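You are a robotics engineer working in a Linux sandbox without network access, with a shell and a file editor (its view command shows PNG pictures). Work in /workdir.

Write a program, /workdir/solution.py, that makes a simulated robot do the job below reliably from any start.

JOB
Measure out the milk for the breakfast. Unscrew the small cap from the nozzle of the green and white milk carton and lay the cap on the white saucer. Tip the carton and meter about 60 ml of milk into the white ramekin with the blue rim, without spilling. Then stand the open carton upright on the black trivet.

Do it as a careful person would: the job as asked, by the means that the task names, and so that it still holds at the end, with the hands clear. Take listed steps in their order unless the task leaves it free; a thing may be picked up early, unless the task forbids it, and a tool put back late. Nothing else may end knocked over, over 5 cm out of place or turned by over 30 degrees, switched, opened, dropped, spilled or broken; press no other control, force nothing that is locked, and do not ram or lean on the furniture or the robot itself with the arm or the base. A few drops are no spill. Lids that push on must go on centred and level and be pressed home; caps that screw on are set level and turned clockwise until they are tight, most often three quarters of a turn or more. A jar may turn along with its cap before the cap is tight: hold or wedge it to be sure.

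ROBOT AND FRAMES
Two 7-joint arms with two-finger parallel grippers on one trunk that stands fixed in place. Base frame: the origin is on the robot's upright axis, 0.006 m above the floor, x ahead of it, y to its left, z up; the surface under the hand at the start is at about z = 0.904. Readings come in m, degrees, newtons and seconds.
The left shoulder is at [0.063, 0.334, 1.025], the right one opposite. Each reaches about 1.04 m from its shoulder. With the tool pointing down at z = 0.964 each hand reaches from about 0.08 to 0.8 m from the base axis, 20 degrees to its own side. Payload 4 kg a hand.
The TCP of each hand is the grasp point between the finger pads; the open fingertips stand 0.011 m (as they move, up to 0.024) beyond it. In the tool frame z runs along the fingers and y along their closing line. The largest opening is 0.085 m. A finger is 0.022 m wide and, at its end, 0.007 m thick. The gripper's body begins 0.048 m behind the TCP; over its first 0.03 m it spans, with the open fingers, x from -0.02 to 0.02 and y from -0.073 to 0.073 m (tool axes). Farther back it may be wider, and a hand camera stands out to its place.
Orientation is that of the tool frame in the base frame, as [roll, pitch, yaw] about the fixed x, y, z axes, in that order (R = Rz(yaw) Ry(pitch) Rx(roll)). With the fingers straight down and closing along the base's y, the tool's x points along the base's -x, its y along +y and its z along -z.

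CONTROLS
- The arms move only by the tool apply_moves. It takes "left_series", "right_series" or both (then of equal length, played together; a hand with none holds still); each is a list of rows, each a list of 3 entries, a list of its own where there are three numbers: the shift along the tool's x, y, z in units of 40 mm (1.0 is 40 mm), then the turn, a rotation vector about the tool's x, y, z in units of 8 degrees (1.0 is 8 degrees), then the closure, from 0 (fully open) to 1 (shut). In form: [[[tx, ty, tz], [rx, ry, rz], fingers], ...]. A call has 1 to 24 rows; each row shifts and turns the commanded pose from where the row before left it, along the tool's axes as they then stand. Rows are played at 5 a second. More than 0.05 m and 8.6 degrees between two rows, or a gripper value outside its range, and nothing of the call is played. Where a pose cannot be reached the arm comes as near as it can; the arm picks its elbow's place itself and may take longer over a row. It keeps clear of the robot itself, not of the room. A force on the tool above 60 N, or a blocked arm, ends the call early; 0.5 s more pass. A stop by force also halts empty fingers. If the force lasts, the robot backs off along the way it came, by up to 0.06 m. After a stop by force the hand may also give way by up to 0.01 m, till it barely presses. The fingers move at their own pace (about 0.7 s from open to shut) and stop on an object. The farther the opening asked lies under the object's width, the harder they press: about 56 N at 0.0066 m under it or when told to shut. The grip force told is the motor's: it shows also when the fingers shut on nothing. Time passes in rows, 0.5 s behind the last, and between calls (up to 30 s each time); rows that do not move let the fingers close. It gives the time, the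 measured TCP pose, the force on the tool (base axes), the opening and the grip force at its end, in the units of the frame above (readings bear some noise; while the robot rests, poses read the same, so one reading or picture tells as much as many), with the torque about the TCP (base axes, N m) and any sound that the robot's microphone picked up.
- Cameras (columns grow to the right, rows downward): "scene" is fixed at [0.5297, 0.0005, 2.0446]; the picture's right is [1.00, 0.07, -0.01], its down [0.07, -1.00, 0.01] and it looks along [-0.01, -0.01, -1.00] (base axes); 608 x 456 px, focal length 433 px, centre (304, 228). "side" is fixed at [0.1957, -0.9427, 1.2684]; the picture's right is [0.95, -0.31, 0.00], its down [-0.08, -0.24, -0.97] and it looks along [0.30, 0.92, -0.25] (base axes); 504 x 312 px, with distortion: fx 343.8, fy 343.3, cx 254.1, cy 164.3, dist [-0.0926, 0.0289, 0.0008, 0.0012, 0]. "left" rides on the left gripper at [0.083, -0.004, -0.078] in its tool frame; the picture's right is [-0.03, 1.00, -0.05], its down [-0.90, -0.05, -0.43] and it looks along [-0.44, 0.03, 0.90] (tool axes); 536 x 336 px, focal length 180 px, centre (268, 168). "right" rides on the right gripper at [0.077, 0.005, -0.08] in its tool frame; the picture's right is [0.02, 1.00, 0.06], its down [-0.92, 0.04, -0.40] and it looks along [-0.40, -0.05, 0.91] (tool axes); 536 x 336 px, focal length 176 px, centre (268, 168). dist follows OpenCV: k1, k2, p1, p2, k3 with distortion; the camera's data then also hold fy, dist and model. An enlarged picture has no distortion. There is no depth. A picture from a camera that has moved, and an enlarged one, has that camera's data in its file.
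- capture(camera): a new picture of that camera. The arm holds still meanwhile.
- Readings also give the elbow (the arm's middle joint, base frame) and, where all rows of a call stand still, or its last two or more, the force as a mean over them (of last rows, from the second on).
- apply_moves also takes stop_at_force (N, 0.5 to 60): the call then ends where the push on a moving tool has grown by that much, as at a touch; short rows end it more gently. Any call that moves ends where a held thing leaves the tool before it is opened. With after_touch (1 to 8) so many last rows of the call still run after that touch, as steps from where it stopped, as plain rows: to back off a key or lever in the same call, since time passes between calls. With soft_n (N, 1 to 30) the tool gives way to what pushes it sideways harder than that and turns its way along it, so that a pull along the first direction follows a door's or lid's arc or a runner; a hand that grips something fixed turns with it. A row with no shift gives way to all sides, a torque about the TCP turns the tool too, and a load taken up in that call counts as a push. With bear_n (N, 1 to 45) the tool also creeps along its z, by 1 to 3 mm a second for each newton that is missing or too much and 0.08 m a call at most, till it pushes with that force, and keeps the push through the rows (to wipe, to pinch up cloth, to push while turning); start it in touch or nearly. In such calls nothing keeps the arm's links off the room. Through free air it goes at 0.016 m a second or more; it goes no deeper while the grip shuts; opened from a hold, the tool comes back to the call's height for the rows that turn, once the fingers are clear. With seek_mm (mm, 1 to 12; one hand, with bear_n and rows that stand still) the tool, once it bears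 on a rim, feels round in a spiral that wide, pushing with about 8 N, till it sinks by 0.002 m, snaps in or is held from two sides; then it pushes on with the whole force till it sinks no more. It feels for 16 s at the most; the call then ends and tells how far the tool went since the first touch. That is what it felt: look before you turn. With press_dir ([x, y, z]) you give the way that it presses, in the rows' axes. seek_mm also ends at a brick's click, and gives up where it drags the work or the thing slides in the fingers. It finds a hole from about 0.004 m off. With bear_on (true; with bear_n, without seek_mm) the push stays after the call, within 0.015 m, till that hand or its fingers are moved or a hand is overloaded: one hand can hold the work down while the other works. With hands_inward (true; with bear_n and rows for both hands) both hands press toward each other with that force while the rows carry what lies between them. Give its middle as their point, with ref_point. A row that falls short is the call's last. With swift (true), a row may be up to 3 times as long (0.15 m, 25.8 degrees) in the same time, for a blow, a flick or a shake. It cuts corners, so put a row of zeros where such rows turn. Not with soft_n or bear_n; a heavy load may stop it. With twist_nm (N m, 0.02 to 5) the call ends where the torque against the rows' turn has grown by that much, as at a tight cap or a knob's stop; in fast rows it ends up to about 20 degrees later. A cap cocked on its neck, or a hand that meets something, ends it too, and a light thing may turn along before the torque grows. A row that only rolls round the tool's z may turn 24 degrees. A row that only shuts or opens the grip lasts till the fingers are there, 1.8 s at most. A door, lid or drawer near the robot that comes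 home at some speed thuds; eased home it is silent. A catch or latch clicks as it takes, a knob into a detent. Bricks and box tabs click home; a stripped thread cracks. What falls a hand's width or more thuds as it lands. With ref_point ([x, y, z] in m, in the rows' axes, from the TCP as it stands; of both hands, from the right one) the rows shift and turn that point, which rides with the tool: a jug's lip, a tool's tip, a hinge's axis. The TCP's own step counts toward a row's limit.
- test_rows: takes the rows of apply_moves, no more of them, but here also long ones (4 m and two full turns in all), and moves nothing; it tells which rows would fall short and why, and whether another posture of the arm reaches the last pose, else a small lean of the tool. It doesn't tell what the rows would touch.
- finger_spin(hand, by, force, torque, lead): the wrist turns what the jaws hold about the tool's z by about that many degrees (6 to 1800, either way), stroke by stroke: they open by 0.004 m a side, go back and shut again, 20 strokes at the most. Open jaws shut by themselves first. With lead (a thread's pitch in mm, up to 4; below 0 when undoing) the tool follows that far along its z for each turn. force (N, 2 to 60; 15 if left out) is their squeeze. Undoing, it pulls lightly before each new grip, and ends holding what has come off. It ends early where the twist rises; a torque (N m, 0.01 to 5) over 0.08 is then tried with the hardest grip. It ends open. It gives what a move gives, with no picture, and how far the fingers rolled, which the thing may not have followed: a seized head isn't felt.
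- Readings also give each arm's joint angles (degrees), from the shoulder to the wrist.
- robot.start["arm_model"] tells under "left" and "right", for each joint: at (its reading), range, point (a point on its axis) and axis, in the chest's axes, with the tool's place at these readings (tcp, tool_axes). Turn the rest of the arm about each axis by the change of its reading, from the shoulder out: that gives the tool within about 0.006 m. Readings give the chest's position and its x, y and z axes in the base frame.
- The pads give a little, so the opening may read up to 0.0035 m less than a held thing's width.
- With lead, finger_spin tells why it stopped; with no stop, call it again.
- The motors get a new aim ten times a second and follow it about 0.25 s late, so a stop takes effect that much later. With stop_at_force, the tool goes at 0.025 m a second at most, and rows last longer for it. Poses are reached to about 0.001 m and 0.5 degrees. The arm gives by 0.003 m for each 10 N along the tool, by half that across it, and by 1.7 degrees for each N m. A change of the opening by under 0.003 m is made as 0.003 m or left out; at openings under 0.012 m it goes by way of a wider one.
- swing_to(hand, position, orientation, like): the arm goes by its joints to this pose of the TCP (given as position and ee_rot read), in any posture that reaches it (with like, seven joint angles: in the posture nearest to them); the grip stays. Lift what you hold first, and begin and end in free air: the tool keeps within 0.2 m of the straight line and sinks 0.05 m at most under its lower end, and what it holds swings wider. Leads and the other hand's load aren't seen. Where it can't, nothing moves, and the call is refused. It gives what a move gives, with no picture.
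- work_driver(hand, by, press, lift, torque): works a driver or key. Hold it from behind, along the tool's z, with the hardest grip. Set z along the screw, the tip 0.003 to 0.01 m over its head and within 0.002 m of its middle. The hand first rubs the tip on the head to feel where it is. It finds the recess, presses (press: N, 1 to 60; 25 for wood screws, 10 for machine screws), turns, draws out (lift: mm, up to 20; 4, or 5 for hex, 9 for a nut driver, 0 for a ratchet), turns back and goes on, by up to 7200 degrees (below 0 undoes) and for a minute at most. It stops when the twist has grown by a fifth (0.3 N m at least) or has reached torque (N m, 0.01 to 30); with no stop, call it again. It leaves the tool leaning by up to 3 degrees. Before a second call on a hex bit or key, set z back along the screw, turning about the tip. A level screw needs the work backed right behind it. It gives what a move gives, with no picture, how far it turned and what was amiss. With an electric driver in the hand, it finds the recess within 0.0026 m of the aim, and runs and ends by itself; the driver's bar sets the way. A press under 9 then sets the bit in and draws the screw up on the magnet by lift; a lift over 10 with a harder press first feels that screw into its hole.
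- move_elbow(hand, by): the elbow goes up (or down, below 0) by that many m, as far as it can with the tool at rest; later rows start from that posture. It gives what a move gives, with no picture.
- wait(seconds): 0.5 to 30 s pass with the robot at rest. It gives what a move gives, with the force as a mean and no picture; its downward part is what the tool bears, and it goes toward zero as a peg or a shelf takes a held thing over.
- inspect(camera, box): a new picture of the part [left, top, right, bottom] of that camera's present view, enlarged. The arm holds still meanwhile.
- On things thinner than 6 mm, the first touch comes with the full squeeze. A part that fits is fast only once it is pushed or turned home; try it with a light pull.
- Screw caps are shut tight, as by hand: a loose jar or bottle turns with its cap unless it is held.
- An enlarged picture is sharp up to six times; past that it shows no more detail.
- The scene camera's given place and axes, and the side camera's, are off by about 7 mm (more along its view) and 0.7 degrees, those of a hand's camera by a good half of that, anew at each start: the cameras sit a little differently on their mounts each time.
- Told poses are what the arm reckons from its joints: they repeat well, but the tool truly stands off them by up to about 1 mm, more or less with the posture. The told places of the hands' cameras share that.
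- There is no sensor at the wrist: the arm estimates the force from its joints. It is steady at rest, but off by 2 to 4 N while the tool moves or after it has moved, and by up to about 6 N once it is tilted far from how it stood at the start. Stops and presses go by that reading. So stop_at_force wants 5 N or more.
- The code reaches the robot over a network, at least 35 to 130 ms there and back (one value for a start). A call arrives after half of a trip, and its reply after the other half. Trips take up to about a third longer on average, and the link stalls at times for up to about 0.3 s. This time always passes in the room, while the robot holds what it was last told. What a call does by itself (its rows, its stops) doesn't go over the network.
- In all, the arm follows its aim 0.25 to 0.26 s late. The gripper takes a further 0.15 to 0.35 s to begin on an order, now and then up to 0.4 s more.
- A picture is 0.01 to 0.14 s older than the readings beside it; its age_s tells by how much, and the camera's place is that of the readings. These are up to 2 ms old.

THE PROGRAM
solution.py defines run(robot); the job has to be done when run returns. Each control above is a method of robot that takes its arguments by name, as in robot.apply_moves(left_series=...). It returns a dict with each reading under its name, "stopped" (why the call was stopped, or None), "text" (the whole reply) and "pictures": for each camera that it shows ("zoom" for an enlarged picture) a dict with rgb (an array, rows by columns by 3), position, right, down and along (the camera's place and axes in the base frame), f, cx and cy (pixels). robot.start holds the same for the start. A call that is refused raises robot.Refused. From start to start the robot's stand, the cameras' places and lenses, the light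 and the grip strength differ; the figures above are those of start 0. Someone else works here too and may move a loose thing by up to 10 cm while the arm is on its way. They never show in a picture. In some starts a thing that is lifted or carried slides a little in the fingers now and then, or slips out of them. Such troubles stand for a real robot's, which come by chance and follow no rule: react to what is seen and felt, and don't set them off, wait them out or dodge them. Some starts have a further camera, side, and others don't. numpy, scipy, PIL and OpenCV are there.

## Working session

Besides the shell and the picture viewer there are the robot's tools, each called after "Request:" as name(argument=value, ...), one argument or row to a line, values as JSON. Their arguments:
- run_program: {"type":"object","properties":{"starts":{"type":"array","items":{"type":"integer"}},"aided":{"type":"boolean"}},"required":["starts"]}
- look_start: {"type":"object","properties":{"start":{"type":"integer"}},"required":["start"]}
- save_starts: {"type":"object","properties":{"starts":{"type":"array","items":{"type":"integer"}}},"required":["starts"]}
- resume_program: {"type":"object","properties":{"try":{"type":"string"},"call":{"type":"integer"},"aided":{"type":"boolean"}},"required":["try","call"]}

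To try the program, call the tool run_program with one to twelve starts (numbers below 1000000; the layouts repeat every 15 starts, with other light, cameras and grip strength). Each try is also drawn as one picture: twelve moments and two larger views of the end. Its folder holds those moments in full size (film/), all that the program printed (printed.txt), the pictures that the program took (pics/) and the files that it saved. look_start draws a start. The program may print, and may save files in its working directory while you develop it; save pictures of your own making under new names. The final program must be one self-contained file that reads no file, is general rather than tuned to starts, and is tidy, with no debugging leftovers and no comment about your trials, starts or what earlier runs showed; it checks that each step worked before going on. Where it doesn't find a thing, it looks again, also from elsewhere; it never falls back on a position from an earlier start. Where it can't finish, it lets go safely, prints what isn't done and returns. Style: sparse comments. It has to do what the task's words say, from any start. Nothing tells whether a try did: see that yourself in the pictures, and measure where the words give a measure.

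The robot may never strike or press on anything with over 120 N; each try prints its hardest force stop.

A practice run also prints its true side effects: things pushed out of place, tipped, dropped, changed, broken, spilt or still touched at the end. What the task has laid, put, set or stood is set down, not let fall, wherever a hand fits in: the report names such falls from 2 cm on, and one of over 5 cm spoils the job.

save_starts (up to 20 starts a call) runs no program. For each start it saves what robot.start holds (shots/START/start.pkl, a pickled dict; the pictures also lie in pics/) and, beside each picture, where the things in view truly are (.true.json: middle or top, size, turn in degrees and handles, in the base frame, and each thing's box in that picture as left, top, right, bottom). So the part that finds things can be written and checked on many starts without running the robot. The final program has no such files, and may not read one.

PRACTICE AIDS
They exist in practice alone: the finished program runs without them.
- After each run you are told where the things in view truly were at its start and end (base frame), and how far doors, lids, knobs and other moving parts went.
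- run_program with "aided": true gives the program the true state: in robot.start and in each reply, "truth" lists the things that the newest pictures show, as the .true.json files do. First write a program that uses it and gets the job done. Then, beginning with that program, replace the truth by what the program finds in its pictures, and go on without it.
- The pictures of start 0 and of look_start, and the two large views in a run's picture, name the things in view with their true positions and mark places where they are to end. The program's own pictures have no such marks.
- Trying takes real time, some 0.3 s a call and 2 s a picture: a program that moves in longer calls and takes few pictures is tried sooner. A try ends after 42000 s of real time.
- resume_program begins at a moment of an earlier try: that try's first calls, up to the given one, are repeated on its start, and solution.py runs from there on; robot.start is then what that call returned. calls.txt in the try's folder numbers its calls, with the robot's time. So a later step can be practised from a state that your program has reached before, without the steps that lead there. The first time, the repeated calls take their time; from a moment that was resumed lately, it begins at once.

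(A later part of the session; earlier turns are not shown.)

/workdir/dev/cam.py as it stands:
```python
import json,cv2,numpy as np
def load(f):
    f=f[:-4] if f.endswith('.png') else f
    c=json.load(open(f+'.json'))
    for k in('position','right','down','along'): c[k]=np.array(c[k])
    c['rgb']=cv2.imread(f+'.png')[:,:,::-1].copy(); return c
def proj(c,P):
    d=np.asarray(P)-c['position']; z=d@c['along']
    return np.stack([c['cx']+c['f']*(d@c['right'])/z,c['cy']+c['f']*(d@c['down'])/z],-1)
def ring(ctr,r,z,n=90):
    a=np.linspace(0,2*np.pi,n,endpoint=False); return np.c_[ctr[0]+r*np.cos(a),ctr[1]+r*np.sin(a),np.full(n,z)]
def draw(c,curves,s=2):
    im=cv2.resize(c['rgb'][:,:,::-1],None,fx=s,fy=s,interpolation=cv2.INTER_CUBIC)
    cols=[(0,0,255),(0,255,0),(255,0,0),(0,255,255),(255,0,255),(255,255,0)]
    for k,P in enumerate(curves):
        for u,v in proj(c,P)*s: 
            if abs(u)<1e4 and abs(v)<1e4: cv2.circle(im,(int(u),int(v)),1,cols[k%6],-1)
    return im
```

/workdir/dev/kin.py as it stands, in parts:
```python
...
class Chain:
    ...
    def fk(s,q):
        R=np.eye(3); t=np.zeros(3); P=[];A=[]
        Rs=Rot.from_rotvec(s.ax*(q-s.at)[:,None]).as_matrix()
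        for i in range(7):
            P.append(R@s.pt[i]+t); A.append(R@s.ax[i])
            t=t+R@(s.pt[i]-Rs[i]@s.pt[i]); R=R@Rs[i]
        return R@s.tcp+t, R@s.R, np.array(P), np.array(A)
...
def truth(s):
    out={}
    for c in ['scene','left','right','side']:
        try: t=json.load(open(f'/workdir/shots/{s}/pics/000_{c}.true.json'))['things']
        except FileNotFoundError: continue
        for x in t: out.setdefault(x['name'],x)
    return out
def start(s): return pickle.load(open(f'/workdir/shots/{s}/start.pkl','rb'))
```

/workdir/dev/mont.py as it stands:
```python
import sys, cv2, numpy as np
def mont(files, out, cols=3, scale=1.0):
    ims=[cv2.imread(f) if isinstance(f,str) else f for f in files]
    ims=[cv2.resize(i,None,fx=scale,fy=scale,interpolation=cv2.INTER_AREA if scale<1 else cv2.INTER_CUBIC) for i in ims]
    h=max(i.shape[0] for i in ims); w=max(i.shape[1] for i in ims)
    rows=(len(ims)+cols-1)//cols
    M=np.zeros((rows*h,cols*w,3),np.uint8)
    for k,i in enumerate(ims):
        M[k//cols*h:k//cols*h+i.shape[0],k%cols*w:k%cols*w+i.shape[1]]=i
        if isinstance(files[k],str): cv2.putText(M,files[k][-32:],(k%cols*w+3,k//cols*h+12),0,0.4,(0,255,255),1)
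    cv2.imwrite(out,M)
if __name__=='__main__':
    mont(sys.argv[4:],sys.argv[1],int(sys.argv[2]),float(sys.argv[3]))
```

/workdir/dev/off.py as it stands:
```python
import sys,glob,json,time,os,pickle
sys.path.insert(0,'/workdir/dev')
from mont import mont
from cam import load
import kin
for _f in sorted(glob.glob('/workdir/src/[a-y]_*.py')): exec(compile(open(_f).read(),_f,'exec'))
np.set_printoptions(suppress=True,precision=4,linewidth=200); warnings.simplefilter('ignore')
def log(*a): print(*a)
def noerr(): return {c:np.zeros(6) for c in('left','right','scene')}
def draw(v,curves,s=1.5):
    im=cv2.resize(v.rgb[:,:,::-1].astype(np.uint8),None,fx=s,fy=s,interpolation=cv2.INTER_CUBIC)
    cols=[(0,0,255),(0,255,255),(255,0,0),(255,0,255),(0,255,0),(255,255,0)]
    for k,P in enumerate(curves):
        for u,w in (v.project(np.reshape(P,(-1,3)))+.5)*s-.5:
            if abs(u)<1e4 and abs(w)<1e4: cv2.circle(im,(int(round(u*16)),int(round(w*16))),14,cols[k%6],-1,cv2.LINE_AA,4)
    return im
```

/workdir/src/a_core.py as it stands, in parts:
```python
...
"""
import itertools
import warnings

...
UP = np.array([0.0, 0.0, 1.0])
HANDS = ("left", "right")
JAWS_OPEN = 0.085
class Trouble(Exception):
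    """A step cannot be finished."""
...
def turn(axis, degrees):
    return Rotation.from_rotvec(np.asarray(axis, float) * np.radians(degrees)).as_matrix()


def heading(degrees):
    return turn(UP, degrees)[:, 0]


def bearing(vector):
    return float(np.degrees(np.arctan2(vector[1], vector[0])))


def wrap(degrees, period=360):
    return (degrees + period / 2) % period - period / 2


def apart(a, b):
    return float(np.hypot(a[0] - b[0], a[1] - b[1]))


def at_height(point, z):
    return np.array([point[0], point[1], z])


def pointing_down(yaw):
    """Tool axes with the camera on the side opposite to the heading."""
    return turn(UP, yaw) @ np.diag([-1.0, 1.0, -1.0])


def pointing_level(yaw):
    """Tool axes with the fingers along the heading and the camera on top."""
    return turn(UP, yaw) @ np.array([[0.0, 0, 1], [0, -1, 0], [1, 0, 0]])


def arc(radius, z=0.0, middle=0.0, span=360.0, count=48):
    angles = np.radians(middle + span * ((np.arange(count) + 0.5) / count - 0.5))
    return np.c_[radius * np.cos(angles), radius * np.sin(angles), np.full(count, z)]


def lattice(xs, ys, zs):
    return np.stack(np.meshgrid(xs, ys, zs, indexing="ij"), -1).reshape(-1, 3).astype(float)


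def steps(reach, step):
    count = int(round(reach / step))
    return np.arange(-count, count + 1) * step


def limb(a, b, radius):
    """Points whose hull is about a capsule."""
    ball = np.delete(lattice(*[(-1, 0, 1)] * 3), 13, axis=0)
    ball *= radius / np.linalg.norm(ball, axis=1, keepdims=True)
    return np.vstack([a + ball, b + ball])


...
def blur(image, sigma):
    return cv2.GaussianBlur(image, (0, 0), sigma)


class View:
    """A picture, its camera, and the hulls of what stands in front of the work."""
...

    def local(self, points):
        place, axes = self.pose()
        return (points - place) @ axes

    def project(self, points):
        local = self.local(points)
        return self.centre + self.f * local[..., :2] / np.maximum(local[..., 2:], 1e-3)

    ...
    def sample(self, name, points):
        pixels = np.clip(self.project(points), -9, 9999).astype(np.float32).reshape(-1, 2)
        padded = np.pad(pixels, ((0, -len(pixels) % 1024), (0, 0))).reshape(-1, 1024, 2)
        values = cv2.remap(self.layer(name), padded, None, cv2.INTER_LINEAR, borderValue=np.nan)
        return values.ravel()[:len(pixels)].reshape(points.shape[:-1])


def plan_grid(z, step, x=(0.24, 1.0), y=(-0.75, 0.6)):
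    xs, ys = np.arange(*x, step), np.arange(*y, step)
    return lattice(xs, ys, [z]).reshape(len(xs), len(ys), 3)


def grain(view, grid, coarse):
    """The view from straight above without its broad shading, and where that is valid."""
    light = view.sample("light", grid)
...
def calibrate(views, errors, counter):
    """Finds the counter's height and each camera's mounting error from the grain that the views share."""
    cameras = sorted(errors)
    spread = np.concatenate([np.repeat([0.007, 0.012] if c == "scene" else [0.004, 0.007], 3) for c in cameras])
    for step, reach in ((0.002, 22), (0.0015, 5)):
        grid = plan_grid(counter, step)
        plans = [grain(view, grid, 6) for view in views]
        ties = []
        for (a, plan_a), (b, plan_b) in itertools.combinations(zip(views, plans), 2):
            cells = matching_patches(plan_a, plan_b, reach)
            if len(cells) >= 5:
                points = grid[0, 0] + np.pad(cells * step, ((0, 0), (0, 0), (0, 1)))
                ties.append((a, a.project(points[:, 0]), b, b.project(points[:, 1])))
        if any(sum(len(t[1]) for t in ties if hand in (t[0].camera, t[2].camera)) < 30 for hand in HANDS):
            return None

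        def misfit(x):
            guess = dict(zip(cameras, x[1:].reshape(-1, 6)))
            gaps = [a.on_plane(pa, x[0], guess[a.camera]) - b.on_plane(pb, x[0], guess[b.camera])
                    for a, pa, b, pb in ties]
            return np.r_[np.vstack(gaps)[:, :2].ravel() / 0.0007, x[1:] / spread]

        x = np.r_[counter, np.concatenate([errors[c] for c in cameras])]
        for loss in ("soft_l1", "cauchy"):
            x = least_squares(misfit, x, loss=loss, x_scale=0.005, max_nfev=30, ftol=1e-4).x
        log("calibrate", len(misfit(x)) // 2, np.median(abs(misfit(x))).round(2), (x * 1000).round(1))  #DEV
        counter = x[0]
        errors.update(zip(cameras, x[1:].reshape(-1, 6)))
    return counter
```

View /workdir/dev/m1.png

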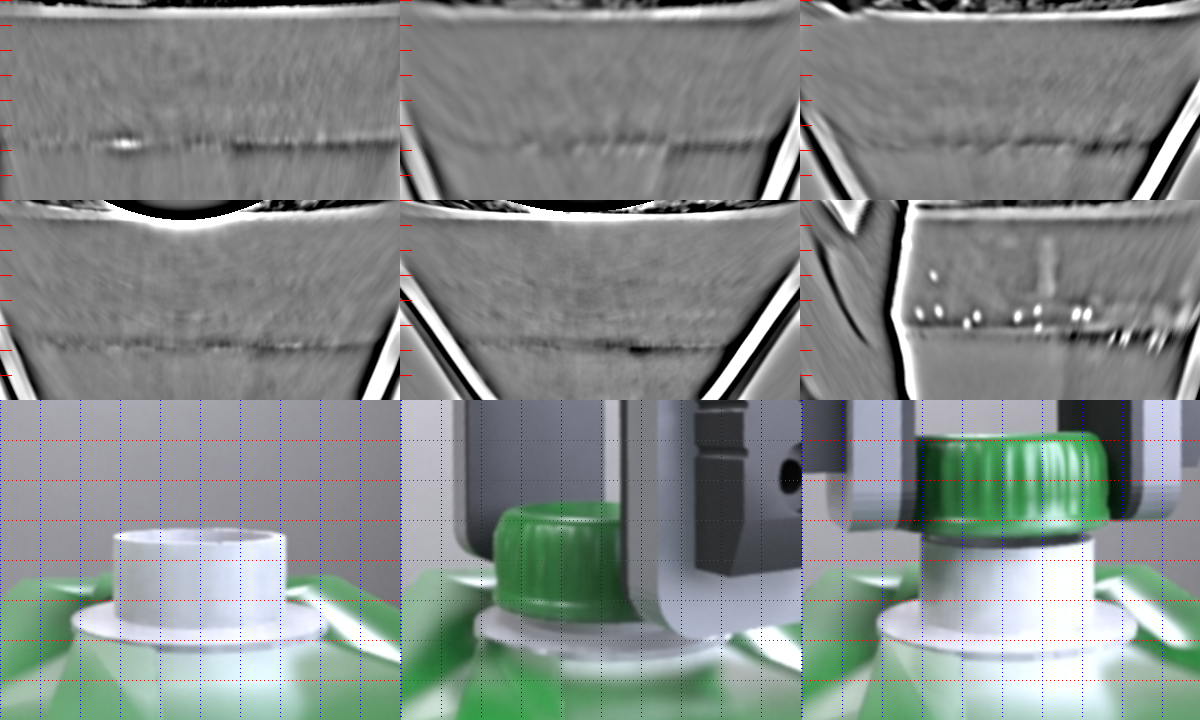

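```bash
cd /workdir; python3 - <<'E'
import re
s=open('src/a_core.py').read()
s=s.replace('''    spread = np.concatenate([np.repeat([0.007, 0.012] if c == "scene" else [0.004, 0.007], 3) for c in cameras])
''','''    spread = np.tile([0.006, 0.006, 0.01, 0.012, 0.012, 0.012], len(cameras))
''')
s=s.replace('''        return values.ravel()[:len(pixels)].reshape(points.shape[:-1])
''','''        return values.ravel()[:len(pixels)].reshape(points.shape[:-1])

    def edge(self, name, curve, width, full):
        """From -1 to 1: how much higher the layer is left of the curve than right of it."""
        rays = curve - self.place
        right = np.cross(rays, np.gradient(curve, axis=-2))
        pixel = np.linalg.norm(rays, axis=-1, keepdims=True) / self.f
        right *= np.maximum(width, pixel) / np.linalg.norm(right, axis=-1, keepdims=True)
        return np.tanh((self.sample(name, curve - right) - self.sample(name, curve + right)) / full)
''')
open('src/a_core.py','w').write(s)
E
cat > src/b_things.py <<'E'


# ---------------------------------------------------------------- the things and how to see them

def rings(view, states, radius, z=0.0, span=360.0, facing=0.0, count=48):
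    """One arc for each state, centred on the camera's side (facing 0) or the far side (180)."""
    toward = view.place - states[:, :3]
    angles = np.arctan2(toward[:, 1:2], toward[:, :1]) + np.radians(
        facing + span * ((np.arange(count) + 0.5) / count - 0.5))
    radius = np.reshape(radius, (-1, 1))
    return states[:, None, :3] + np.stack(
        [radius * np.cos(angles), radius * np.sin(angles), np.full(angles.shape, z)], -1)


def disc_mean(image, radius):
    disc = cv2.getStructuringElement(cv2.MORPH_ELLIPSE, (2 * radius + 1,) * 2).astype(np.float32)
    return cv2.filter2D(np.nan_to_num(image).astype(np.float32), -1, disc / disc.sum())


class Thing:
    """A state is x, y, z of the thing's top centre, and its radius or yaw."""
    name = ""
    height = reach = fourth = 0.0
    slack = (0.012, 0.012, 0.0, 0.0)
    enough = 0.5

    def evidence(self, view, states, width):
        """For each state, values near 1 where the outline is as expected; NaN where unseen."""
        raise NotImplementedError

    def likelihood(self, view, grid):
        states = np.c_[grid.reshape(-1, 3), np.full(grid[..., 0].size, self.fourth)].astype(np.float32)
        parts = [np.nan_to_num(self.evidence(view, part, 0.004)).mean(1) for part in np.array_split(states, 20)]
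        return np.concatenate(parts).reshape(grid.shape[:2])

    def first_guesses(self, point):
        return np.array([[*point, self.fourth]])

    def score(self, views, states, width):
        return sum(np.nan_to_num(self.evidence(view, states, width)).mean(1) for view in views)

    def refine(self, views, state, slack=None):
        slack = np.array(self.slack if slack is None else slack, float)
        moves = np.array(list(itertools.product(*[np.linspace(-s, s, 5 if i < 2 else 3) if s else [0]
                                                  for i, s in enumerate(slack)])))
        moves = moves[np.argsort(np.abs(moves[:, :3]).sum(1), kind="stable")]
        for shrink in 0.6 ** np.arange(8):
            states = state + moves * shrink
            state = states[self.score(views, states, max(0.0005, 0.4 * slack[0] * shrink)).argmax()]
        return state

    def quality(self, views, state):
        """The mean evidence, and the share of the outline in sight, summed over the views."""
        values = np.array([self.evidence(view, state[None], 0.0012)[0] for view in views])
        seen = np.isfinite(values)
        return np.nansum(values) / max(seen.sum(), 1), seen.mean(1).sum()

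    def candidates(self, views, counter, count=4):
        grid = plan_grid(counter + self.height, 0.005, x=(0.3, 0.95))
        chart = sum(self.likelihood(view, grid) for view in views)
        states = []
        for _ in range(count):
            point = grid[np.unravel_index(chart.argmax(), chart.shape)]
            chart[np.linalg.norm(grid - point, axis=-1) < 0.05] = -np.inf
            guesses = self.first_guesses(point)
            states.append(self.refine(views, guesses[self.score(views, guesses, 0.004).argmax()]))
        return sorted(states, key=lambda state: -self.score(views, state[None], 0.0012)[0])


class Carton(Thing):
    """The state is the centre of the nozzle's white flange and the yaw of the long side."""
    name = "carton"
    height, reach, enough = 0.1773, 0.065, 0.45
    slack = (0.008, 0.008, 0.0, 6.0)
    half = np.array([0.045, 0.030])
    roof, lip, cap_top = -0.004, 0.0107, 0.0137
    flange, nozzle, cap = 0.016, 0.0103, 0.012

    def likelihood(self, view, grid):
        green = view.sample("green", grid)
        return 1.5 * disc_mean(green, 7) - disc_mean(green, 14)

    def first_guesses(self, point):
        return np.array([[*(point + shift), yaw] for yaw in range(-90, 90, 10)
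                         for shift in lattice(steps(0.018, 0.006), steps(0.018, 0.006), [0])])

    def evidence(self, view, states, width):
        length, breadth = self.half + (0.001, 0)
        axes = Rotation.from_rotvec(np.radians(states[:, 3:]) * UP).as_matrix()

        def line(a, b, count):
            points = np.linspace(a, b, count + 2)[1:-1] + UP * self.roof
            return view.edge("green", states[:, None, :3] + points @ axes.transpose(0, 2, 1), width, 0.6)

        parts = []
        for s in (1, -1):
            first, last, tip = (s * length, -s * breadth, 0), (s * length, s * breadth, 0), (s * length, 0, -0.03)
            ear_in_sight = ((view.place - states[:, :3]) * axes[:, :, 0]).sum(1, keepdims=True) * s > length
            parts.append(np.where(ear_in_sight, np.hstack([line(first, tip, 5), line(tip, last, 5)]),
                                  line(first, last, 10)))
            parts.append(line(last, (-s * length, s * breadth, 0), 18))
        parts.append(view.edge("green", rings(view, states, self.flange, span=200, count=20),
                               min(width, 0.002), -0.6))
        return np.hstack(parts)

    def corners(self):
        return lattice((-1, 1), (-1, 1), (-self.height, self.roof)) * (*self.half, 1)


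class Flange(Carton):
    """The white ring under the cap alone, which fixes the cap's axis."""
    slack = (0.003, 0.003, 0.0015, 0.0)

    def evidence(self, view, states, width):
        return view.edge("green", rings(view, states, self.flange, span=220), width, -0.6)


class Ramekin(Thing):
    name = "ramekin"
    height, reach, fourth, enough = 0.062, 0.06, 0.0422, 0.5
    slack = (0.006, 0.006, 0.0, 0.0)
    wall, band, depth = 0.0035, 0.0068, 0.0512

    def evidence(self, view, states, width):
        radius, narrow = states[:, 3], min(width, 0.002)
        return np.hstack([
            view.edge("light", rings(view, states, radius, span=190, facing=180, count=24), narrow, 0.35),
            view.edge("light", rings(view, states, radius - self.wall, count=24), narrow, -0.2),
            view.edge("blue", rings(view, states, radius, -0.0006, span=140, count=18), narrow, -0.15),
            view.edge("blue", rings(view, states, radius, -self.band, span=140, count=18), narrow, 0.15)])


class Saucer(Thing):
    name = "saucer"
    height, reach, fourth, enough = 0.019, 0.09, 0.0745, 0.65
    slack = (0.008, 0.008, 0.0, 0.0015)

    def evidence(self, view, states, width):
        return view.edge("light", rings(view, states, states[:, 3]), width + 0.001, 0.4)


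class Trivet(Thing):
    name = "trivet"
    height, reach, fourth, enough = 0.017, 0.11, 0.085, 0.45
    slack = (0.004, 0.004, 0.0, 0.002)

    def likelihood(self, view, grid):
        """How far the brightness slopes agree in their direction, as they do across bars."""
        fine = cv2.resize(grid, None, fx=2, fy=2)
        light, valid = grain(view, fine, 4)
        du, dv = np.gradient(blur(light, 0.8))
        doubled = (du + 1j * dv) ** 2 / (du ** 2 + dv ** 2 + 0.012 ** 2) * valid
        inner, outer = (disc_mean(doubled.real, r) + 1j * disc_mean(doubled.imag, r) for r in (30, 60))
        return np.abs(inner - outer)[::2, ::2]

    def first_guesses(self, point):
        return np.array([[*(point + shift), radius] for radius in np.arange(0.073, 0.101, 0.003)
                         for shift in lattice(steps(0.027, 0.003), steps(0.027, 0.003), [0])])

    def evidence(self, view, states, width):
        """The outer hoop is even all round, unlike the speckled counter and the bars."""
        hoop = view.sample("light", rings(view, states, states[:, 3], count=60))
        beside = view.sample("light", rings(view, states, states[:, 3] + 0.014, count=60))
        return np.exp(-((hoop - np.roll(hoop, 1, 1)) / 0.06) ** 2) - 0.2 + 0.3 * np.tanh((beside - hoop) / 0.2)


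CARTON, FLANGE, RAMEKIN, SAUCER, TRIVET = Carton(), Flange(), Ramekin(), Saucer(), Trivet()
E
cat > dev/t3.py <<'E'
exec(open('/workdir/dev/off.py').read())
N={'carton':'shelf stable milk carton','ramekin':'blue-rimmed ramekin','saucer':'saucer','trivet':'trivet'}
for s in map(int,sys.argv[1:]):
    d=kin.start(s); T=kin.truth(s); E=noerr(); z=T['trivet']['foot_top_z'][0]
    hulls=[]
    for h in HANDS:
        p,R,P,A=kin.Chain(d,h).fk(np.radians(d[h+'_joint angles']))
        hulls+=[limb(P[3],P[5],.055),limb(P[5],p-.05*R[:,2],.06)]
    V=[View(c,d['pictures'][c],E,hulls if c=='scene' else ()) for c in('scene','left','right')]
    out='%2d'%s
    for th in (CARTON,RAMEKIN,SAUCER,TRIVET):
        t=time.time(); vs=V[1:2] if th is RAMEKIN else V[:1]; C=th.candidates(vs,z)
        tr=T.get(N[th.name]); e=apart(C[0],tr['centre'])*1000 if tr else -1
        out+=' | %s e%3.0f q %.2f/%.2f seen %.2f/%.2f 4th %.3f'%(th.name[:3],e,th.quality(vs,C[0])[0],th.quality(vs,C[1])[0],th.quality(vs,C[0])[1],th.quality(vs,C[1])[1],C[0][3]-(0 if not tr else tr['yaw'] if th is CARTON else tr['size'][0]/2))
        if s==0: out+=' %.1fs'%(time.time()-t)
    print(out)
E
python3 dev/t3.py $(seq 0 19)
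```

```text
 0 | car e 16 q 0.61/0.33 seen 1.00/1.00 4th 0.144 0.2s | ram e  9 q 0.29/0.24 seen 1.00/0.93 4th -0.000 0.4s | sau e -1 q 0.93/0.31 seen 1.00/1.00 4th 0.076 0.3s | tri e 15 q 0.75/0.37 seen 1.00/1.00 4th -0.005 0.2s
 1 | car e  8 q 0.79/0.36 seen 1.00/1.00 4th 0.681 | ram e  1 q 0.36/0.21 seen 1.00/1.00 4th -0.000 | sau e 10 q 0.96/0.33 seen 1.00/1.00 4th 0.001 | tri e  8 q 0.80/0.78 seen 1.00/1.00 4th -0.003
 2 | car e  5 q 0.74/0.44 seen 1.00/1.00 4th -0.642 | ram e  3 q 0.40/0.53 seen 1.00/0.43 4th -0.000 | sau e -1 q 0.98/0.26 seen 1.00/1.00 4th 0.076 | tri e  2 q 0.63/0.34 seen 1.00/1.00 4th -0.003
 3 | car e  8 q 0.79/0.46 seen 1.00/1.00 4th -0.941 | ram e  5 q 0.30/0.25 seen 1.00/1.00 4th -0.000 | sau e 12 q 0.94/0.60 seen 1.00/0.58 4th 0.001 | tri e  5 q 0.65/0.38 seen 1.00/1.00 4th -0.002
 4 | car e 27 q 0.77/0.43 seen 1.00/1.00 4th -0.163 | ram e  4 q 0.32/0.24 seen 1.00/1.00 4th -0.000 | sau e 31 q 0.99/0.29 seen 1.00/1.00 4th 0.000 | tri e 33 q 0.75/0.36 seen 1.00/1.00 4th -0.003
 5 | car e 20 q 0.77/0.43 seen 1.00/1.00 4th -0.128 | ram e  6 q 0.39/0.21 seen 1.00/1.00 4th -0.000 | sau e 21 q 0.89/0.31 seen 1.00/1.00 4th 0.001 | tri e 25 q 0.80/0.42 seen 1.00/1.00 4th -0.005
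 6 | car e  7 q 0.74/0.74 seen 1.00/1.00 4th 0.550 | ram e  4 q 0.39/0.25 seen 1.00/1.00 4th -0.000 | sau e -1 q 0.97/0.61 seen 1.00/1.00 4th 0.077 | tri e  7 q 0.61/0.39 seen 1.00/1.00 4th -0.003
 7 | car e  6 q 0.68/0.39 seen 1.00/1.00 4th -1.151 | ram e  3 q 0.29/0.27 seen 1.00/1.00 4th -0.000 | sau e  6 q 0.57/0.31 seen 1.00/1.00 4th -0.001 | tri e  6 q 0.78/0.48 seen 1.00/1.00 4th -0.004
 8 | car e  3 q 0.77/0.34 seen 1.00/1.00 4th -0.015 | ram e 12 q 0.27/0.20 seen 1.00/1.00 4th -0.000 | sau e  2 q 0.98/0.31 seen 0.60/1.00 4th 0.000 | tri e  6 q 0.66/0.28 seen 1.00/1.00 4th -0.002
 9 | car e 13 q 0.64/0.26 seen 1.00/1.00 4th 0.783 | ram e  3 q 0.35/0.24 seen 1.00/1.00 4th -0.000 | sau e352 q 0.65/0.98 seen 1.00/0.42 4th 0.003 | tri e 14 q 0.84/0.50 seen 1.00/1.00 4th -0.004
10 | car e  9 q 0.81/0.41 seen 1.00/1.00 4th 0.009 | ram e  5 q 0.44/0.24 seen 1.00/1.00 4th -0.000 | sau e -1 q 0.99/0.30 seen 1.00/0.96 4th 0.076 | tri e 11 q 0.71/0.42 seen 1.00/1.00 4th -0.003
11 | car e 34 q 0.65/0.40 seen 1.00/1.00 4th -0.283 | ram e  6 q 0.30/0.25 seen 1.00/1.00 4th -0.000 | sau e -1 q 0.98/0.65 seen 1.00/0.79 4th 0.075 | tri e 39 q 0.55/0.35 seen 1.00/1.00 4th -0.005
12 | car e 15 q 0.79/0.33 seen 1.00/1.00 4th 0.128 | ram e  4 q 0.37/0.41 seen 1.00/0.56 4th -0.000 | sau e -1 q 0.97/0.27 seen 1.00/1.00 4th 0.075 | tri e 20 q 0.88/0.41 seen 1.00/1.00 4th -0.005
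13 | car e 22 q 0.57/0.31 seen 1.00/1.00 4th -1.102 | ram e 10 q 0.39/0.21 seen 1.00/0.77 4th -0.000 | sau e 29 q 0.70/0.63 seen 1.00/1.00 4th -0.001 | tri e 28 q 0.70/0.59 seen 1.00/1.00 4th -0.003
14 | car e  5 q 0.62/0.33 seen 1.00/1.00 4th -1.373 | ram e  4 q 0.49/0.18 seen 1.00/1.00 4th -0.000 | sau e  7 q 0.69/0.32 seen 1.00/1.00 4th 0.001 | tri e  5 q 0.67/0.37 seen 1.00/1.00 4th -0.001
15 | car e 12 q 0.70/0.42 seen 1.00/1.00 4th -0.106 | ram e567 q 0.25/0.23 seen 1.00/1.00 4th -0.000 | sau e -1 q 0.98/0.37 seen 1.00/1.00 4th 0.075 | tri e 15 q 0.61/0.56 seen 1.00/1.00 4th -0.005
16 | car e 13 q 0.69/0.38 seen 1.00/1.00 4th 0.494 | ram e  5 q 0.55/0.22 seen 1.00/1.00 4th -0.000 | sau e 15 q 0.87/0.28 seen 1.00/1.00 4th 0.001 | tri e 16 q 0.73/0.56 seen 1.00/1.00 4th -0.004
17 | car e 10 q 0.72/0.44 seen 1.00/1.00 4th 0.331 | ram e  5 q 0.34/0.24 seen 1.00/1.00 4th -0.000 | sau e 13 q 0.97/0.31 seen 1.00/1.00 4th -0.001 | tri e 12 q 0.73/0.31 seen 0.95/1.00 4th -0.005
18 | car e 14 q 0.79/0.42 seen 1.00/1.00 4th 0.448 | ram e738 q 0.22/0.21 seen 1.00/1.00 4th -0.000 | sau e 15 q 0.97/0.38 seen 1.00/0.90 4th 0.001 | tri e 14 q 0.73/0.42 seen 1.00/1.00 4th -0.003
19 | car e  7 q 0.68/0.32 seen 1.00/1.00 4th 1.106 | ram e552 q 0.24/0.23 seen 1.00/1.00 4th -0.000 | sau e -1 q 0.95/0.43 seen 1.00/1.00 4th 0.075 | tri e 12 q 0.77/0.59 seen 0.87/0.90 4th -0.004
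```

```bash
cd /workdir; python3 - <<'E'
s=open('src/b_things.py').read()
s=s.replace('''        return view.edge("light", rings(view, states, states[:, 3]), width + 0.001, 0.4)
''','''        rim = view.edge("light", rings(view, states, states[:, 3]), width + 0.001, 0.4)
        return rim * evenness(view.sample("light", rings(view, states, 0.6 * states[:, 3])))
''')
s=s.replace('''        hoop = view.sample("light", rings(view, states, states[:, 3], count=60))
        beside = view.sample("light", rings(view, states, states[:, 3] + 0.014, count=60))
        return np.exp(-((hoop - np.roll(hoop, 1, 1)) / 0.06) ** 2) - 0.2 + 0.3 * np.tanh((beside - hoop) / 0.2)
''','''        bars, hoop, beside = (view.sample("light", rings(view, states, states[:, 3] + gap, count=60))
                              for gap in (-0.02, 0, 0.014))
        plain = np.fmax(*(np.nanmean(evenness(ring), 1, keepdims=True) for ring in (bars, beside)))
        return evenness(hoop) + 0.3 * np.tanh((beside - hoop) / 0.2) - 0.2 - 2 * np.fmax(plain - 0.55, 0)
''')
s=s.replace('''def disc_mean(''','''def evenness(ring):
    return np.exp(-((ring - np.roll(ring, 1, axis=-1)) / 0.06) ** 2)


def disc_mean(''')
open('src/b_things.py','w').write(s)
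E
cat > src/d_rig.py <<'E'


# ---------------------------------------------------------------- the robot

WRIST = 0.31
ARM_SPAN = 0.705


def eased(count):
    """Shares of a way, with short first and last steps and none longer than 1 / count."""
    strides = np.r_[0.35, np.ones(count - 1), 0.65, 0.2] if count > 1 else np.array([0.7, 0.3])
    return np.cumsum(strides) / strides.sum()


class Rig:
    """Moves and pictures in the base frame."""

    def __init__(self, robot):
        self.robot, self.now = robot, robot.start
        self.closure = dict.fromkeys(HANDS, 0.0)
        self.errors = {camera: np.zeros(6) for camera in (*HANDS, "scene")}
        self.shoulder = {hand: np.add(robot.start["chest position"], robot.start["arm_model"][hand]["point"][1])
                         for hand in HANDS}
        self.first_pose = {hand: self.pose(hand) for hand in HANDS}

    def pose(self, hand):
        return (np.array(self.now[hand + "_position"], float),
                Rotation.from_euler("xyz", self.now[hand + "_ee_rot"], degrees=True).as_matrix())

    def opening(self, hand):
        return self.now[hand + "_gripper_width"]

    def squeeze(self, hand):
        return self.now[hand + "_grasp_force"]

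    def act(self, control, **arguments):
        self.now = getattr(self.robot, control)(**arguments)
        return self.now["stopped"]

    def rows(self, hand, poses):
        poses = [self.pose(hand), *poses]
        return [[(axes.T @ (next_place - place) / 0.04).tolist(),
                 (Rotation.from_matrix(axes.T @ next_axes).as_rotvec(degrees=True) / 8).tolist(),
                 self.closure[hand]]
                for (place, axes), (next_place, next_axes) in zip(poses, poses[1:])]

    def reaches(self, hand, poses):
        try:
            return "every row is in reach" in self.robot.test_rows(**{hand + "_series": self.rows(hand, poses)})["text"]
        except self.robot.Refused:
            return False

    def follow(self, hand, poses, **options):
        """Plays the poses; returns why it stopped short, or None."""
        for part in np.array_split(np.arange(len(poses)), -(-len(poses) // 24)):
            part = [poses[i] for i in part]
            stopped = self.act("apply_moves", **{hand + "_series": self.rows(hand, part)}, **options)
            if stopped:
                return stopped
            (place, axes), (goal, goal_axes) = self.pose(hand), part[-1]
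            if np.linalg.norm(place - goal) > 0.012 or Rotation.from_matrix(axes.T @ goal_axes).magnitude() > 0.04:
                return "out of reach"
        return None

    def move(self, hand, goal, goal_axes=None, stride=0.03, **options):
        place, axes = self.pose(hand)
        swivel = Rotation.from_matrix((axes if goal_axes is None else goal_axes) @ axes.T).as_rotvec(degrees=True)
        count = int(max(np.linalg.norm(goal - place) / stride, np.linalg.norm(swivel) / 6)) + 1
        return self.follow(hand, [(place + (goal - place) * share, turn(swivel, share) @ axes)
                                  for share in eased(count)], **options)

    def shift(self, hand, by, **options):
        return self.move(hand, self.pose(hand)[0] + by, **options)

    def overhead(self, place, yaw):
        """The right tool pointing down, leaning outward as far as the reach demands."""
        outward = heading(bearing(place - self.shoulder["right"]))
        for lean in np.arange(0, 45, 0.25):
            axes = turn(np.cross(outward, UP), lean) @ pointing_down(yaw)
            if np.linalg.norm(place - WRIST * axes[:, 2] - self.shoulder["right"]) < ARM_SPAN:
                break
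        return axes

    def right_yaw(self):
        """The right tool's yaw, counted through the range of its last joint: about -350 to 0."""
        place, axes = self.pose("right")
        by_joint = self.now["right_joint angles"][6] - 180 + bearing(place - self.shoulder["right"])
        return by_joint + wrap(bearing(np.cross(axes[:, 1], UP) - axes[:, 0]) - by_joint)

    def hover(self, goal, yaw=None, stride=0.03, **options):
        """Moves the right tool in a line, fingers down."""
        (place, axes), start = self.pose("right"), self.right_yaw()
        yaw = start if yaw is None else yaw
        leans = [Rotation.from_matrix(tool @ pointing_down(angle).T).as_rotvec(degrees=True)
                 for tool, angle in ((axes, start), (self.overhead(goal, yaw), yaw))]
        angle = abs(yaw - start) + np.linalg.norm(leans[1] - leans[0])
        count = int(max(np.linalg.norm(goal - place) / stride, angle / 6)) + 1
        return self.follow("right", [
            (place + (goal - place) * share,
             turn(leans[0] + (leans[1] - leans[0]) * share, 1) @ pointing_down(start + (yaw - start) * share))
            for share in eased(count)], **options)

    def swing(self, hand, places, axes, like):
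        """Goes by the joints to the first of the places that the robot accepts."""
        for place in places:
            try:
                return self.act("swing_to", hand=hand, position=list(map(float, place)), like=like,
                                orientation=Rotation.from_matrix(axes).as_euler("xyz", degrees=True).tolist())
            except self.robot.Refused:
                continue
        return "no way there"

    def jaws(self, hand, opening):
        self.closure[hand] = float(np.clip(1 - opening / JAWS_OPEN, 0, 1))
        self.act("apply_moves", **{hand + "_series": [[[0, 0, 0], [0, 0, 0], self.closure[hand]]] * 3})

    def hulls(self, camera):
        hulls = []
        for hand in HANDS:
            place, axes = self.pose(hand)
            half = self.opening(hand) / 2
            parts = [lattice((-0.04, 0.04), (-0.04, 0.04), (-0.14, -0.075, -0.06)),
                     lattice((-0.02, 0.02), (-0.04, 0.04), (-0.07, -0.042))]
            for side in (-1, 1):
                parts.append(lattice((-0.012, 0.012), side * (half + np.array([-0.002, 0.016])), (-0.04, 0.024)))
                parts.append(lattice((-0.021, 0.021), side * (half + np.array([-0.008, 0.036])), (-0.09, -0.06, -0.022)))
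            if hand != camera:
                parts.append(lattice((0.03, 0.135), (-0.035, 0.035), (-0.17, -0.065)))
                wrist, elbow = place - WRIST * axes[:, 2], np.array(self.now[hand + "_elbow"])
                hulls += [limb(self.shoulder[hand], elbow, 0.06), limb(elbow, wrist, 0.06),
                          limb(wrist, place - 0.11 * axes[:, 2], 0.052)]
            hulls += [place + part @ axes.T for part in parts]
        return hulls

    def viewpoint(self, camera):
        """The camera as it stands now, with the start's picture as a placeholder."""
        view = View(camera, self.robot.start["pictures"][camera], self.errors, self.hulls(camera))
        if camera in HANDS:
            (place, axes), (first_place, first_axes) = self.pose(camera), self.first_pose[camera]
            view.carry(first_place, axes @ first_axes.T, place)
        return view

    def look(self, camera, points=None, hulls=()):
        """A picture, enlarged around the points if given; None if they are hardly in sight."""
        if points is None:
            picture = self.robot.capture(camera=camera)["pictures"][camera]
        else:
            view = self.viewpoint(camera)
            view.hulls += hulls
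            in_sight = np.isfinite(view.sample("light", points))
            if in_sight.mean() < 0.15:
                return None
            pixels, size = view.project(points[view.local(points)[:, 2] > 0.01]), view.rgb.shape[1::-1]
            box = np.r_[np.clip(pixels.min(0) - 8, 0, size), np.clip(pixels.max(0) + 8, 0, size)]
            picture = self.robot.inspect(camera=camera, box=[int(edge) for edge in box])["pictures"]["zoom"]
        return View(camera, picture, self.errors, [*self.hulls(camera), *hulls])
E
python3 - <<'E'
s=open('/workdir/src/a_core.py').read()
s=s.replace('''    def local(self, points):''','''    def carry(self, origin, rotation, target):
        """Moves the camera rigidly, so that the origin comes to lie at the target."""
        self.told_place = target + rotation @ (self.told_place - origin)
        self.told_axes = rotation @ self.told_axes
        return self

    def local(self, points):''')
s=s.replace("import itertools\n","import copy\nimport itertools\n")
open('/workdir/src/a_core.py','w').write(s)
E
cat > src/e_job.py <<'E'


# ---------------------------------------------------------------- the job

NOMINAL_COUNTER = 0.91
GRIP_BELOW_FLANGE = 0.063
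GRIP_BEFORE_AXIS = 0.015
TCP_OVER_CAP = 0.0152
CAP_HEIGHT = 0.011
CARRY_CLEARANCE = 0.058
TRAVEL_HEIGHT = 0.25
ALL_CAMERAS = ("scene", *HANDS)


def require(stopped, doing):
    if stopped:
        raise Trouble(f"{doing}: {stopped}")


class Job:
    def __init__(self, robot):
        self.rig = Rig(robot)
        self.counter = NOMINAL_COUNTER
        self.states = {}
        self.in_hand = None
        self.left_to_do = ["unscrew the cap", "lay the cap on the saucer",
                           "meter 60 ml into the ramekin", "stand the carton on the trivet"]

    def above(self, point, height):
        return at_height(point, self.counter + height)

    # ---- seeing

    def carton_pose(self):
        """The flange's centre and the carton's axes."""
        if self.in_hand is None:
            return self.states[CARTON][:3], turn(UP, self.states[CARTON][3])
        (place, axes), (offset, twist) = self.rig.pose("left"), self.in_hand
        return place + axes @ offset, axes @ twist

    def look(self, cameras, points=None, past_carton=True):
        hulls = []
        if past_carton and CARTON in self.states:
            flange, axes = self.carton_pose()
            hulls = [flange + CARTON.corners() @ axes.T]
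        views = [self.rig.look(camera, points, hulls) for camera in cameras]
        return [view for view in views if view is not None]

    def confirm(self, thing, state, cameras):
        """Looks closely where the thing is expected, and notes its place if it is there."""
        around = state[:3] + np.vstack([arc(thing.reach), arc(0.6 * thing.reach, -0.01)])
        views = self.look(cameras, around, thing is not CARTON)
        if not views:
            return False
        state = thing.refine(views, state)
        quality, seen = thing.quality(views, state)
        log("confirm", thing.name, [v.camera for v in views], state, "q %.2f seen %.2f" % (quality, seen), off(thing, state))  #DEV
        if quality < thing.enough or seen < 0.3:
            return False
        self.states[thing] = state
        return True

    def search(self, thing):
        views = self.look(ALL_CAMERAS, past_carton=thing is not CARTON)
        tried = []
        for group in (views, *([view] for view in views)):
            for state in thing.candidates(group, self.counter)[:3 if len(group) > 1 else 2]:
                if all(apart(state, other) > 0.015 for other in tried):
                    if self.confirm(thing, state, ALL_CAMERAS):
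                        return True
                    tried.append(state)
        return False

    def locate(self, thing, cameras=ALL_CAMERAS):
        if thing in self.states and self.confirm(thing, self.states[thing], cameras):
            return self.states[thing]
        if self.search(thing):
            return self.states[thing]
        raise Trouble(f"the {thing.name} is not to be seen")

    def survey(self):
        rig = self.rig
        views = [rig.viewpoint(camera) for camera in ALL_CAMERAS]
        require(rig.swing("right", [self.above(p, 0.29) for p in ((0.42, -0.42), (0.38, -0.48))],
                          pointing_down(-250), [-20, 18, -10, 60, 5, 105, -60]), "readying the right hand")
        require(rig.swing("left", [self.above(p, 0.3) for p in ((0.46, 0.06), (0.5, 0.12))],
                          pointing_level(-10), [48, 12, -24, 137, -63, -79, 31]), "readying the left hand")
        views += self.look(ALL_CAMERAS)
        counter = calibrate(views, rig.errors, self.counter)
        if counter is None:
            raise Trouble("the cameras do not agree on the counter")
        self.counter = counter
        for thing in (CARTON, SAUCER, TRIVET, RAMEKIN):
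            self.locate(thing)

    # ---- the carton

    def grip_pose(self, back=0.0, up=0.0):
        *flange, yaw = self.states[CARTON]
        yaw = wrap(yaw + 30, 180) - 30
        return flange - (GRIP_BEFORE_AXIS + back) * heading(yaw) + (up - GRIP_BELOW_FLANGE) * UP, pointing_level(yaw)

    def carton_stayed(self, cameras):
        before = self.states[CARTON]
        now = self.locate(CARTON, cameras)
        return apart(before, now) < 0.007 and abs(wrap(now[3] - before[3], 180)) < 6

    def take_carton(self):
        rig = self.rig
        for _ in range(6):
            require(rig.move("left", *self.grip_pose(0.075, 0.125)), "nearing the carton")
            if not self.carton_stayed(HANDS):
                continue
            stopped = rig.move("left", *self.grip_pose(0.045), stride=0.018)
            if not stopped and self.carton_stayed(HANDS):
                stopped = rig.move("left", *self.grip_pose(), stride=0.01)
                if not stopped and self.close_on_carton():
                    return
                rig.jaws("left", JAWS_OPEN)
            place, axes = rig.pose("left")
            rig.move("left", self.above(place - 0.03 * axes[:, 2], 0.24))
        raise Trouble("the carton could not be gripped")

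    def close_on_carton(self):
        """Closes in small steps up to a firm but gentle squeeze."""
        rig = self.rig
        for opening in (0.066, *np.arange(0.059, 0.048, -0.0032)):
            rig.jaws("left", opening)
            if rig.squeeze("left") > 12:
                return True
        return False

    def holds_carton(self):
        return self.rig.squeeze("left") > 4

    # ---- the cap

    def holds_cap(self):
        return 0.008 < self.rig.opening("right") < 0.033 and self.rig.squeeze("right") > 4

    def aim_at_flange(self):
        self.locate(CARTON, HANDS)
        state = self.states[CARTON]
        views = self.look(HANDS, state[:3] + np.vstack([arc(0.022, -0.003), arc(0.015, 0.016)]), False)
        finer = FLANGE.refine(views, state)
        log("flange", finer, FLANGE.quality(views, finer), off(CARTON, finer), finer[2] - self.counter)  #DEV
        if FLANGE.quality(views, finer)[0] > 0.5 and np.linalg.norm(finer - state) < 0.005:
            state = finer
        place, axes = self.rig.pose("left")
        self.in_hand = axes.T @ (state[:3] - place), pointing_level(0).T
        return state[:3]

    def unscrew(self):
        rig = self.rig
        rig.jaws("right", 0.042)
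        for _ in range(4):
            flange = self.carton_pose()[0]
            require(rig.hover(flange + 0.06 * UP, -250), "reaching over the cap")
            grip = self.aim_at_flange() + (CARTON.cap_top + TCP_OVER_CAP) * UP
            require(rig.move("right", grip + 0.016 * UP, pointing_down(-250)), "reaching the cap")
            if rig.move("right", grip, pointing_down(-250), stride=0.005, stop_at_force=8):
                continue
            rig.act("finger_spin", hand="right", by=-1080, force=20, torque=2.0, lead=-3)
            if self.holds_cap():
                rig.closure["right"] = 1 - (rig.opening("right") - 0.005) / JAWS_OPEN
                stopped = rig.shift("right", 0.014 * UP, stride=0.005, stop_at_force=10)
                if not stopped and self.holds_cap():
                    return
            rig.jaws("right", 0.042)
        raise Trouble("the cap does not come off")

    def lay_cap(self):
        rig = self.rig
        flange = self.carton_pose()[0]
        for _ in range(4):
            rig.hover(self.above(rig.pose("right")[0], TRAVEL_HEIGHT))
            saucer = self.locate(SAUCER)
            yaw = -90 if saucer[1] > flange[1] - 0.03 else -285
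            require(rig.hover(self.above(saucer, TRAVEL_HEIGHT - 0.01), yaw), "carrying the cap")
            require(rig.hover(self.above(saucer, 0.12), yaw), "lowering the cap")
            if apart(saucer, self.locate(SAUCER, ("right",))) > 0.02:
                continue
            saucer = self.states[SAUCER]
            require(rig.hover(self.above(saucer, 0.052), yaw, stride=0.02), "lowering the cap")
            rig.hover(self.above(saucer, 0.026), yaw, stride=0.002, stop_at_force=5)
            rig.shift("right", 0.001 * UP)
            rig.jaws("right", 0.04)
            rig.hover(self.above(saucer, 0.1), yaw, stride=0.015)
            self.look(("right",), saucer[:3] + arc(0.08))
            rig.hover(self.above(saucer, TRAVEL_HEIGHT), yaw)
            return

    def park_right(self):
        rig = self.rig
        flange = self.carton_pose()[0]
        if rig.pose("right")[0][1] > flange[1] - 0.1:
            rig.hover(self.above(flange + (0.03, -0.12, 0), TRAVEL_HEIGHT), -180)
        require(rig.hover(self.above((0.28, -0.6), 0.3), -270), "clearing the right hand")

    # ---- the end

    def stand_carton(self):
        rig = self.rig
        for _ in range(4):
            trivet = self.locate(TRIVET)
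            yaw = np.clip(bearing(trivet[:3] - rig.shoulder["left"]) - 8, -50, -35)
            require(rig.move("left", *self.hand_for(self.above(trivet, CARTON.height + CARRY_CLEARANCE), turn(UP, yaw)),
                             stride=0.025), "carrying the carton")
            if apart(trivet, self.locate(TRIVET)) > 0.015:
                continue
            trivet = self.states[TRIVET]
            self.check_hold()
            place, axes = self.hand_for(trivet[:3] + CARTON.height * UP, turn(UP, yaw))
            rig.move("left", place + 0.012 * UP, axes, stride=0.012)
            rig.move("left", place - 0.008 * UP, axes, stride=0.002, stop_at_force=6)
            rig.jaws("left", JAWS_OPEN)
            self.states[CARTON] = np.r_[self.carton_pose()[0], yaw]
            self.in_hand = None
            rig.shift("left", -0.06 * axes[:, 2] + 0.01 * UP, stride=0.015)
            rig.shift("left", -0.04 * axes[:, 2] + 0.12 * UP)
            self.locate(CARTON)
            return

    def hand_for(self, flange, carton_axes):
        offset, twist = self.in_hand
        axes = carton_axes @ twist.T
        return flange - axes @ offset, axes

    def check_hold(self):
        """Finds anew how the carton sits between the fingers."""
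        flange, carton_axes = self.carton_pose()
        place, axes = self.rig.pose("left")
        top = lattice((-0.055, 0.055), (-0.036, 0.036), (-0.04, 0.0, 0.022))
        view = self.rig.look("left", flange + top @ carton_axes.T)
        best = (-np.inf,)
        state, pitch = np.zeros(4), 0.0
        for step in (6, 3, 1.5, 0.7):
            for trial in pitch + step * np.array([0, -1, 1]):
                tilted = carton_axes @ turn((0, 1, 0), trial)
                upright = [copy.copy(view).carry(place, tilted.T, carton_axes.T @ (place - flange))]
                found = CARTON.refine(upright, state, (step / 2000,) * 3 + (0,))
                score = CARTON.score(upright, found[None], 0.0005)[0]
                if score > best[0]:
                    best = score, trial, found, tilted, CARTON.quality(upright, found)[0]
            _, pitch, state, tilted, quality = best
        log("hold", state, pitch, quality, self.in_hand[0], held_truth(self))  #DEV

    def lift_carton(self):
        rig = self.rig
        self.check_hold()
        require(rig.shift("left", CARRY_CLEARANCE * UP, stride=0.012), "lifting the carton")
        self.check_hold()

    def pour(self):
        ramekin = self.locate(RAMEKIN)
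        require(self.rig.move("left", *self.hand_for(self.above(ramekin[:3] + (0, -0.12, 0), CARTON.height + CARRY_CLEARANCE), turn(UP, 15)), stride=0.025), "carrying the carton")
        self.locate(RAMEKIN)
        self.check_hold()


def run(robot):
    warnings.simplefilter("ignore")
    job = Job(robot)
    try:
        job.survey()
        job.take_carton()
        job.unscrew()
        job.lay_cap()
        job.park_right()
        job.lift_carton()
        job.pour()
        job.stand_carton()
    except (Trouble, robot.Refused) as trouble:
        print("TROUBLE", trouble)
        job.look(ALL_CAMERAS)  #DEV
E
cat > src/z_dev.py <<'E'


import time as _time, pickle as _pickle, sys as _sys
np.set_printoptions(suppress=True, precision=4, linewidth=220)
_D = dict(truth={}, views=[], t0=_time.time(), f=open("log.txt", "w"), n=0)
def log(*a): print(*a, file=_D["f"], flush=True)
_N = {"carton": "shelf stable milk carton", "ramekin": "blue-rimmed ramekin", "cap": "lid"}
def off(thing, state):
    t = _D["truth"].get(_N.get(thing.name, thing.name))
    return "" if not t else "off %s" % np.round((state[:2] - t["centre"][:2]) * 1000, 1)
def held_truth(job):
    t = _D["truth"].get(_N["carton"])
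    if not t: return ""
    p, R = job.rig.pose("left"); return "true centre in tool %s tilt %s" % (R.T @ (t["centre"] - p), t["tilt"])
class _Spy:
    def __init__(s, robot): s._r = robot; s.start = robot.start; s.Refused = robot.Refused; s._note(robot.start)
    def _note(s, r):
        for t in r.get("truth", []):
            o = _D["truth"].get(t["name"])
            if o and t["name"] not in ("eggshell",) and apart(o["centre"], t["centre"]) > 0.004: log("   TRUTH moved", t["name"], o["centre"], o.get("yaw"), "->", t["centre"], t.get("yaw"), t.get("tilt"))
            _D["truth"][t["name"]] = t
    def __getattr__(s, name):
        def call(**kw):
            t = _time.time(); _D["n"] += 1
            try: r = getattr(s._r, name)(**kw)
            except s.Refused as e: log("REFUSED", name, e); raise
            s._note(r)
            if name == "test_rows": log("test", r["text"][:200])
            if "time" in r:
                h = kw.get("hand") or ("right" if "right_series" in kw else "left")
                f = _sys._getframe(1)
                while f.f_back and isinstance(f.f_locals.get("self"), Rig): f = f.f_back
                extra = [l for l in r["text"].split("\n") if not l.startswith(("left", "right", "chest", "time"))]
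                log("#%d %s %s t%.1f (%.0fs)" % (_D["n"], f.f_code.co_name, h[0], r["time"], _time.time() - t), np.array(r[h + "_position"]), "F", r[h + "_contact_force"], "w", r[h + "_gripper_width"], r[h + "_grasp_force"], np.round(r[h + "_joint angles"]).astype(int), *extra)
            return r
        return call
_look = Rig.look
def _logged_look(self, camera, points=None, hulls=()):
    v = _look(self, camera, points, hulls)
    if v is not None:
        f = _sys._getframe(1); names = []; info = {}
        while f:
            names.append(f.f_code.co_name); me = f.f_locals.get("self")
            if "thing" in f.f_locals: info.setdefault("thing", f.f_locals["thing"].name); info.setdefault("state", f.f_locals.get("state"))
            if isinstance(me, Job): info.update(counter=me.counter, states={k.name: s for k, s in me.states.items()}, in_hand=me.in_hand)
            f = f.f_back
        _D["views"].append(dict(info, camera=camera, zoom=points is not None, hulls=v.hulls, errors=dict(self.errors), stack=names[:6], truth=dict(_D["truth"]), now={k: x for k, x in self.now.items() if k not in ("pictures", "truth", "text", "arm_model")}))
    return v
Rig.look = _logged_look
_run = run
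def run(robot):
    try: _run(_Spy(robot))
    finally:
        _pickle.dump(_D["views"], open("views.pkl", "wb")); print("real %.0f s, %d pictures" % (_time.time() - _D["t0"], len(_D["views"])))
E
cat > build.sh <<'E'
#!/bin/bash
# ./build.sh dev | final
cd /workdir
if [ "$1" = final ]; then cat src/[a-y]_*.py | grep -v '#DEV' > solution.py; else cat src/[a-z]_*.py > solution.py; fi
python3 -m py_compile solution.py && wc -l solution.py
E
chmod +x build.sh; ./build.sh dev
cat >> dev/off.py <<'E'
def off(*a): return ''
def views_of(run):
    d=glob.glob('/workdir/runs/%03d_*'%run)[0]; I=pickle.load(open(d+'/views.pkl','rb'))
    F=[f for f in sorted(glob.glob(d+'/pics/*.png'),key=lambda f:int(os.path.basename(f).split('_')[0])) if not os.path.basename(f).startswith('000')]
    assert len(F)==len(I),(len(F),len(I))
    for f,i in zip(F,I): i['file']=f; i['view']=(lambda f=f,i=i: View(i['camera'],load(f),I[-1]['errors'],i['hulls']))
    return I
E
```

```text
888 solution.py
```

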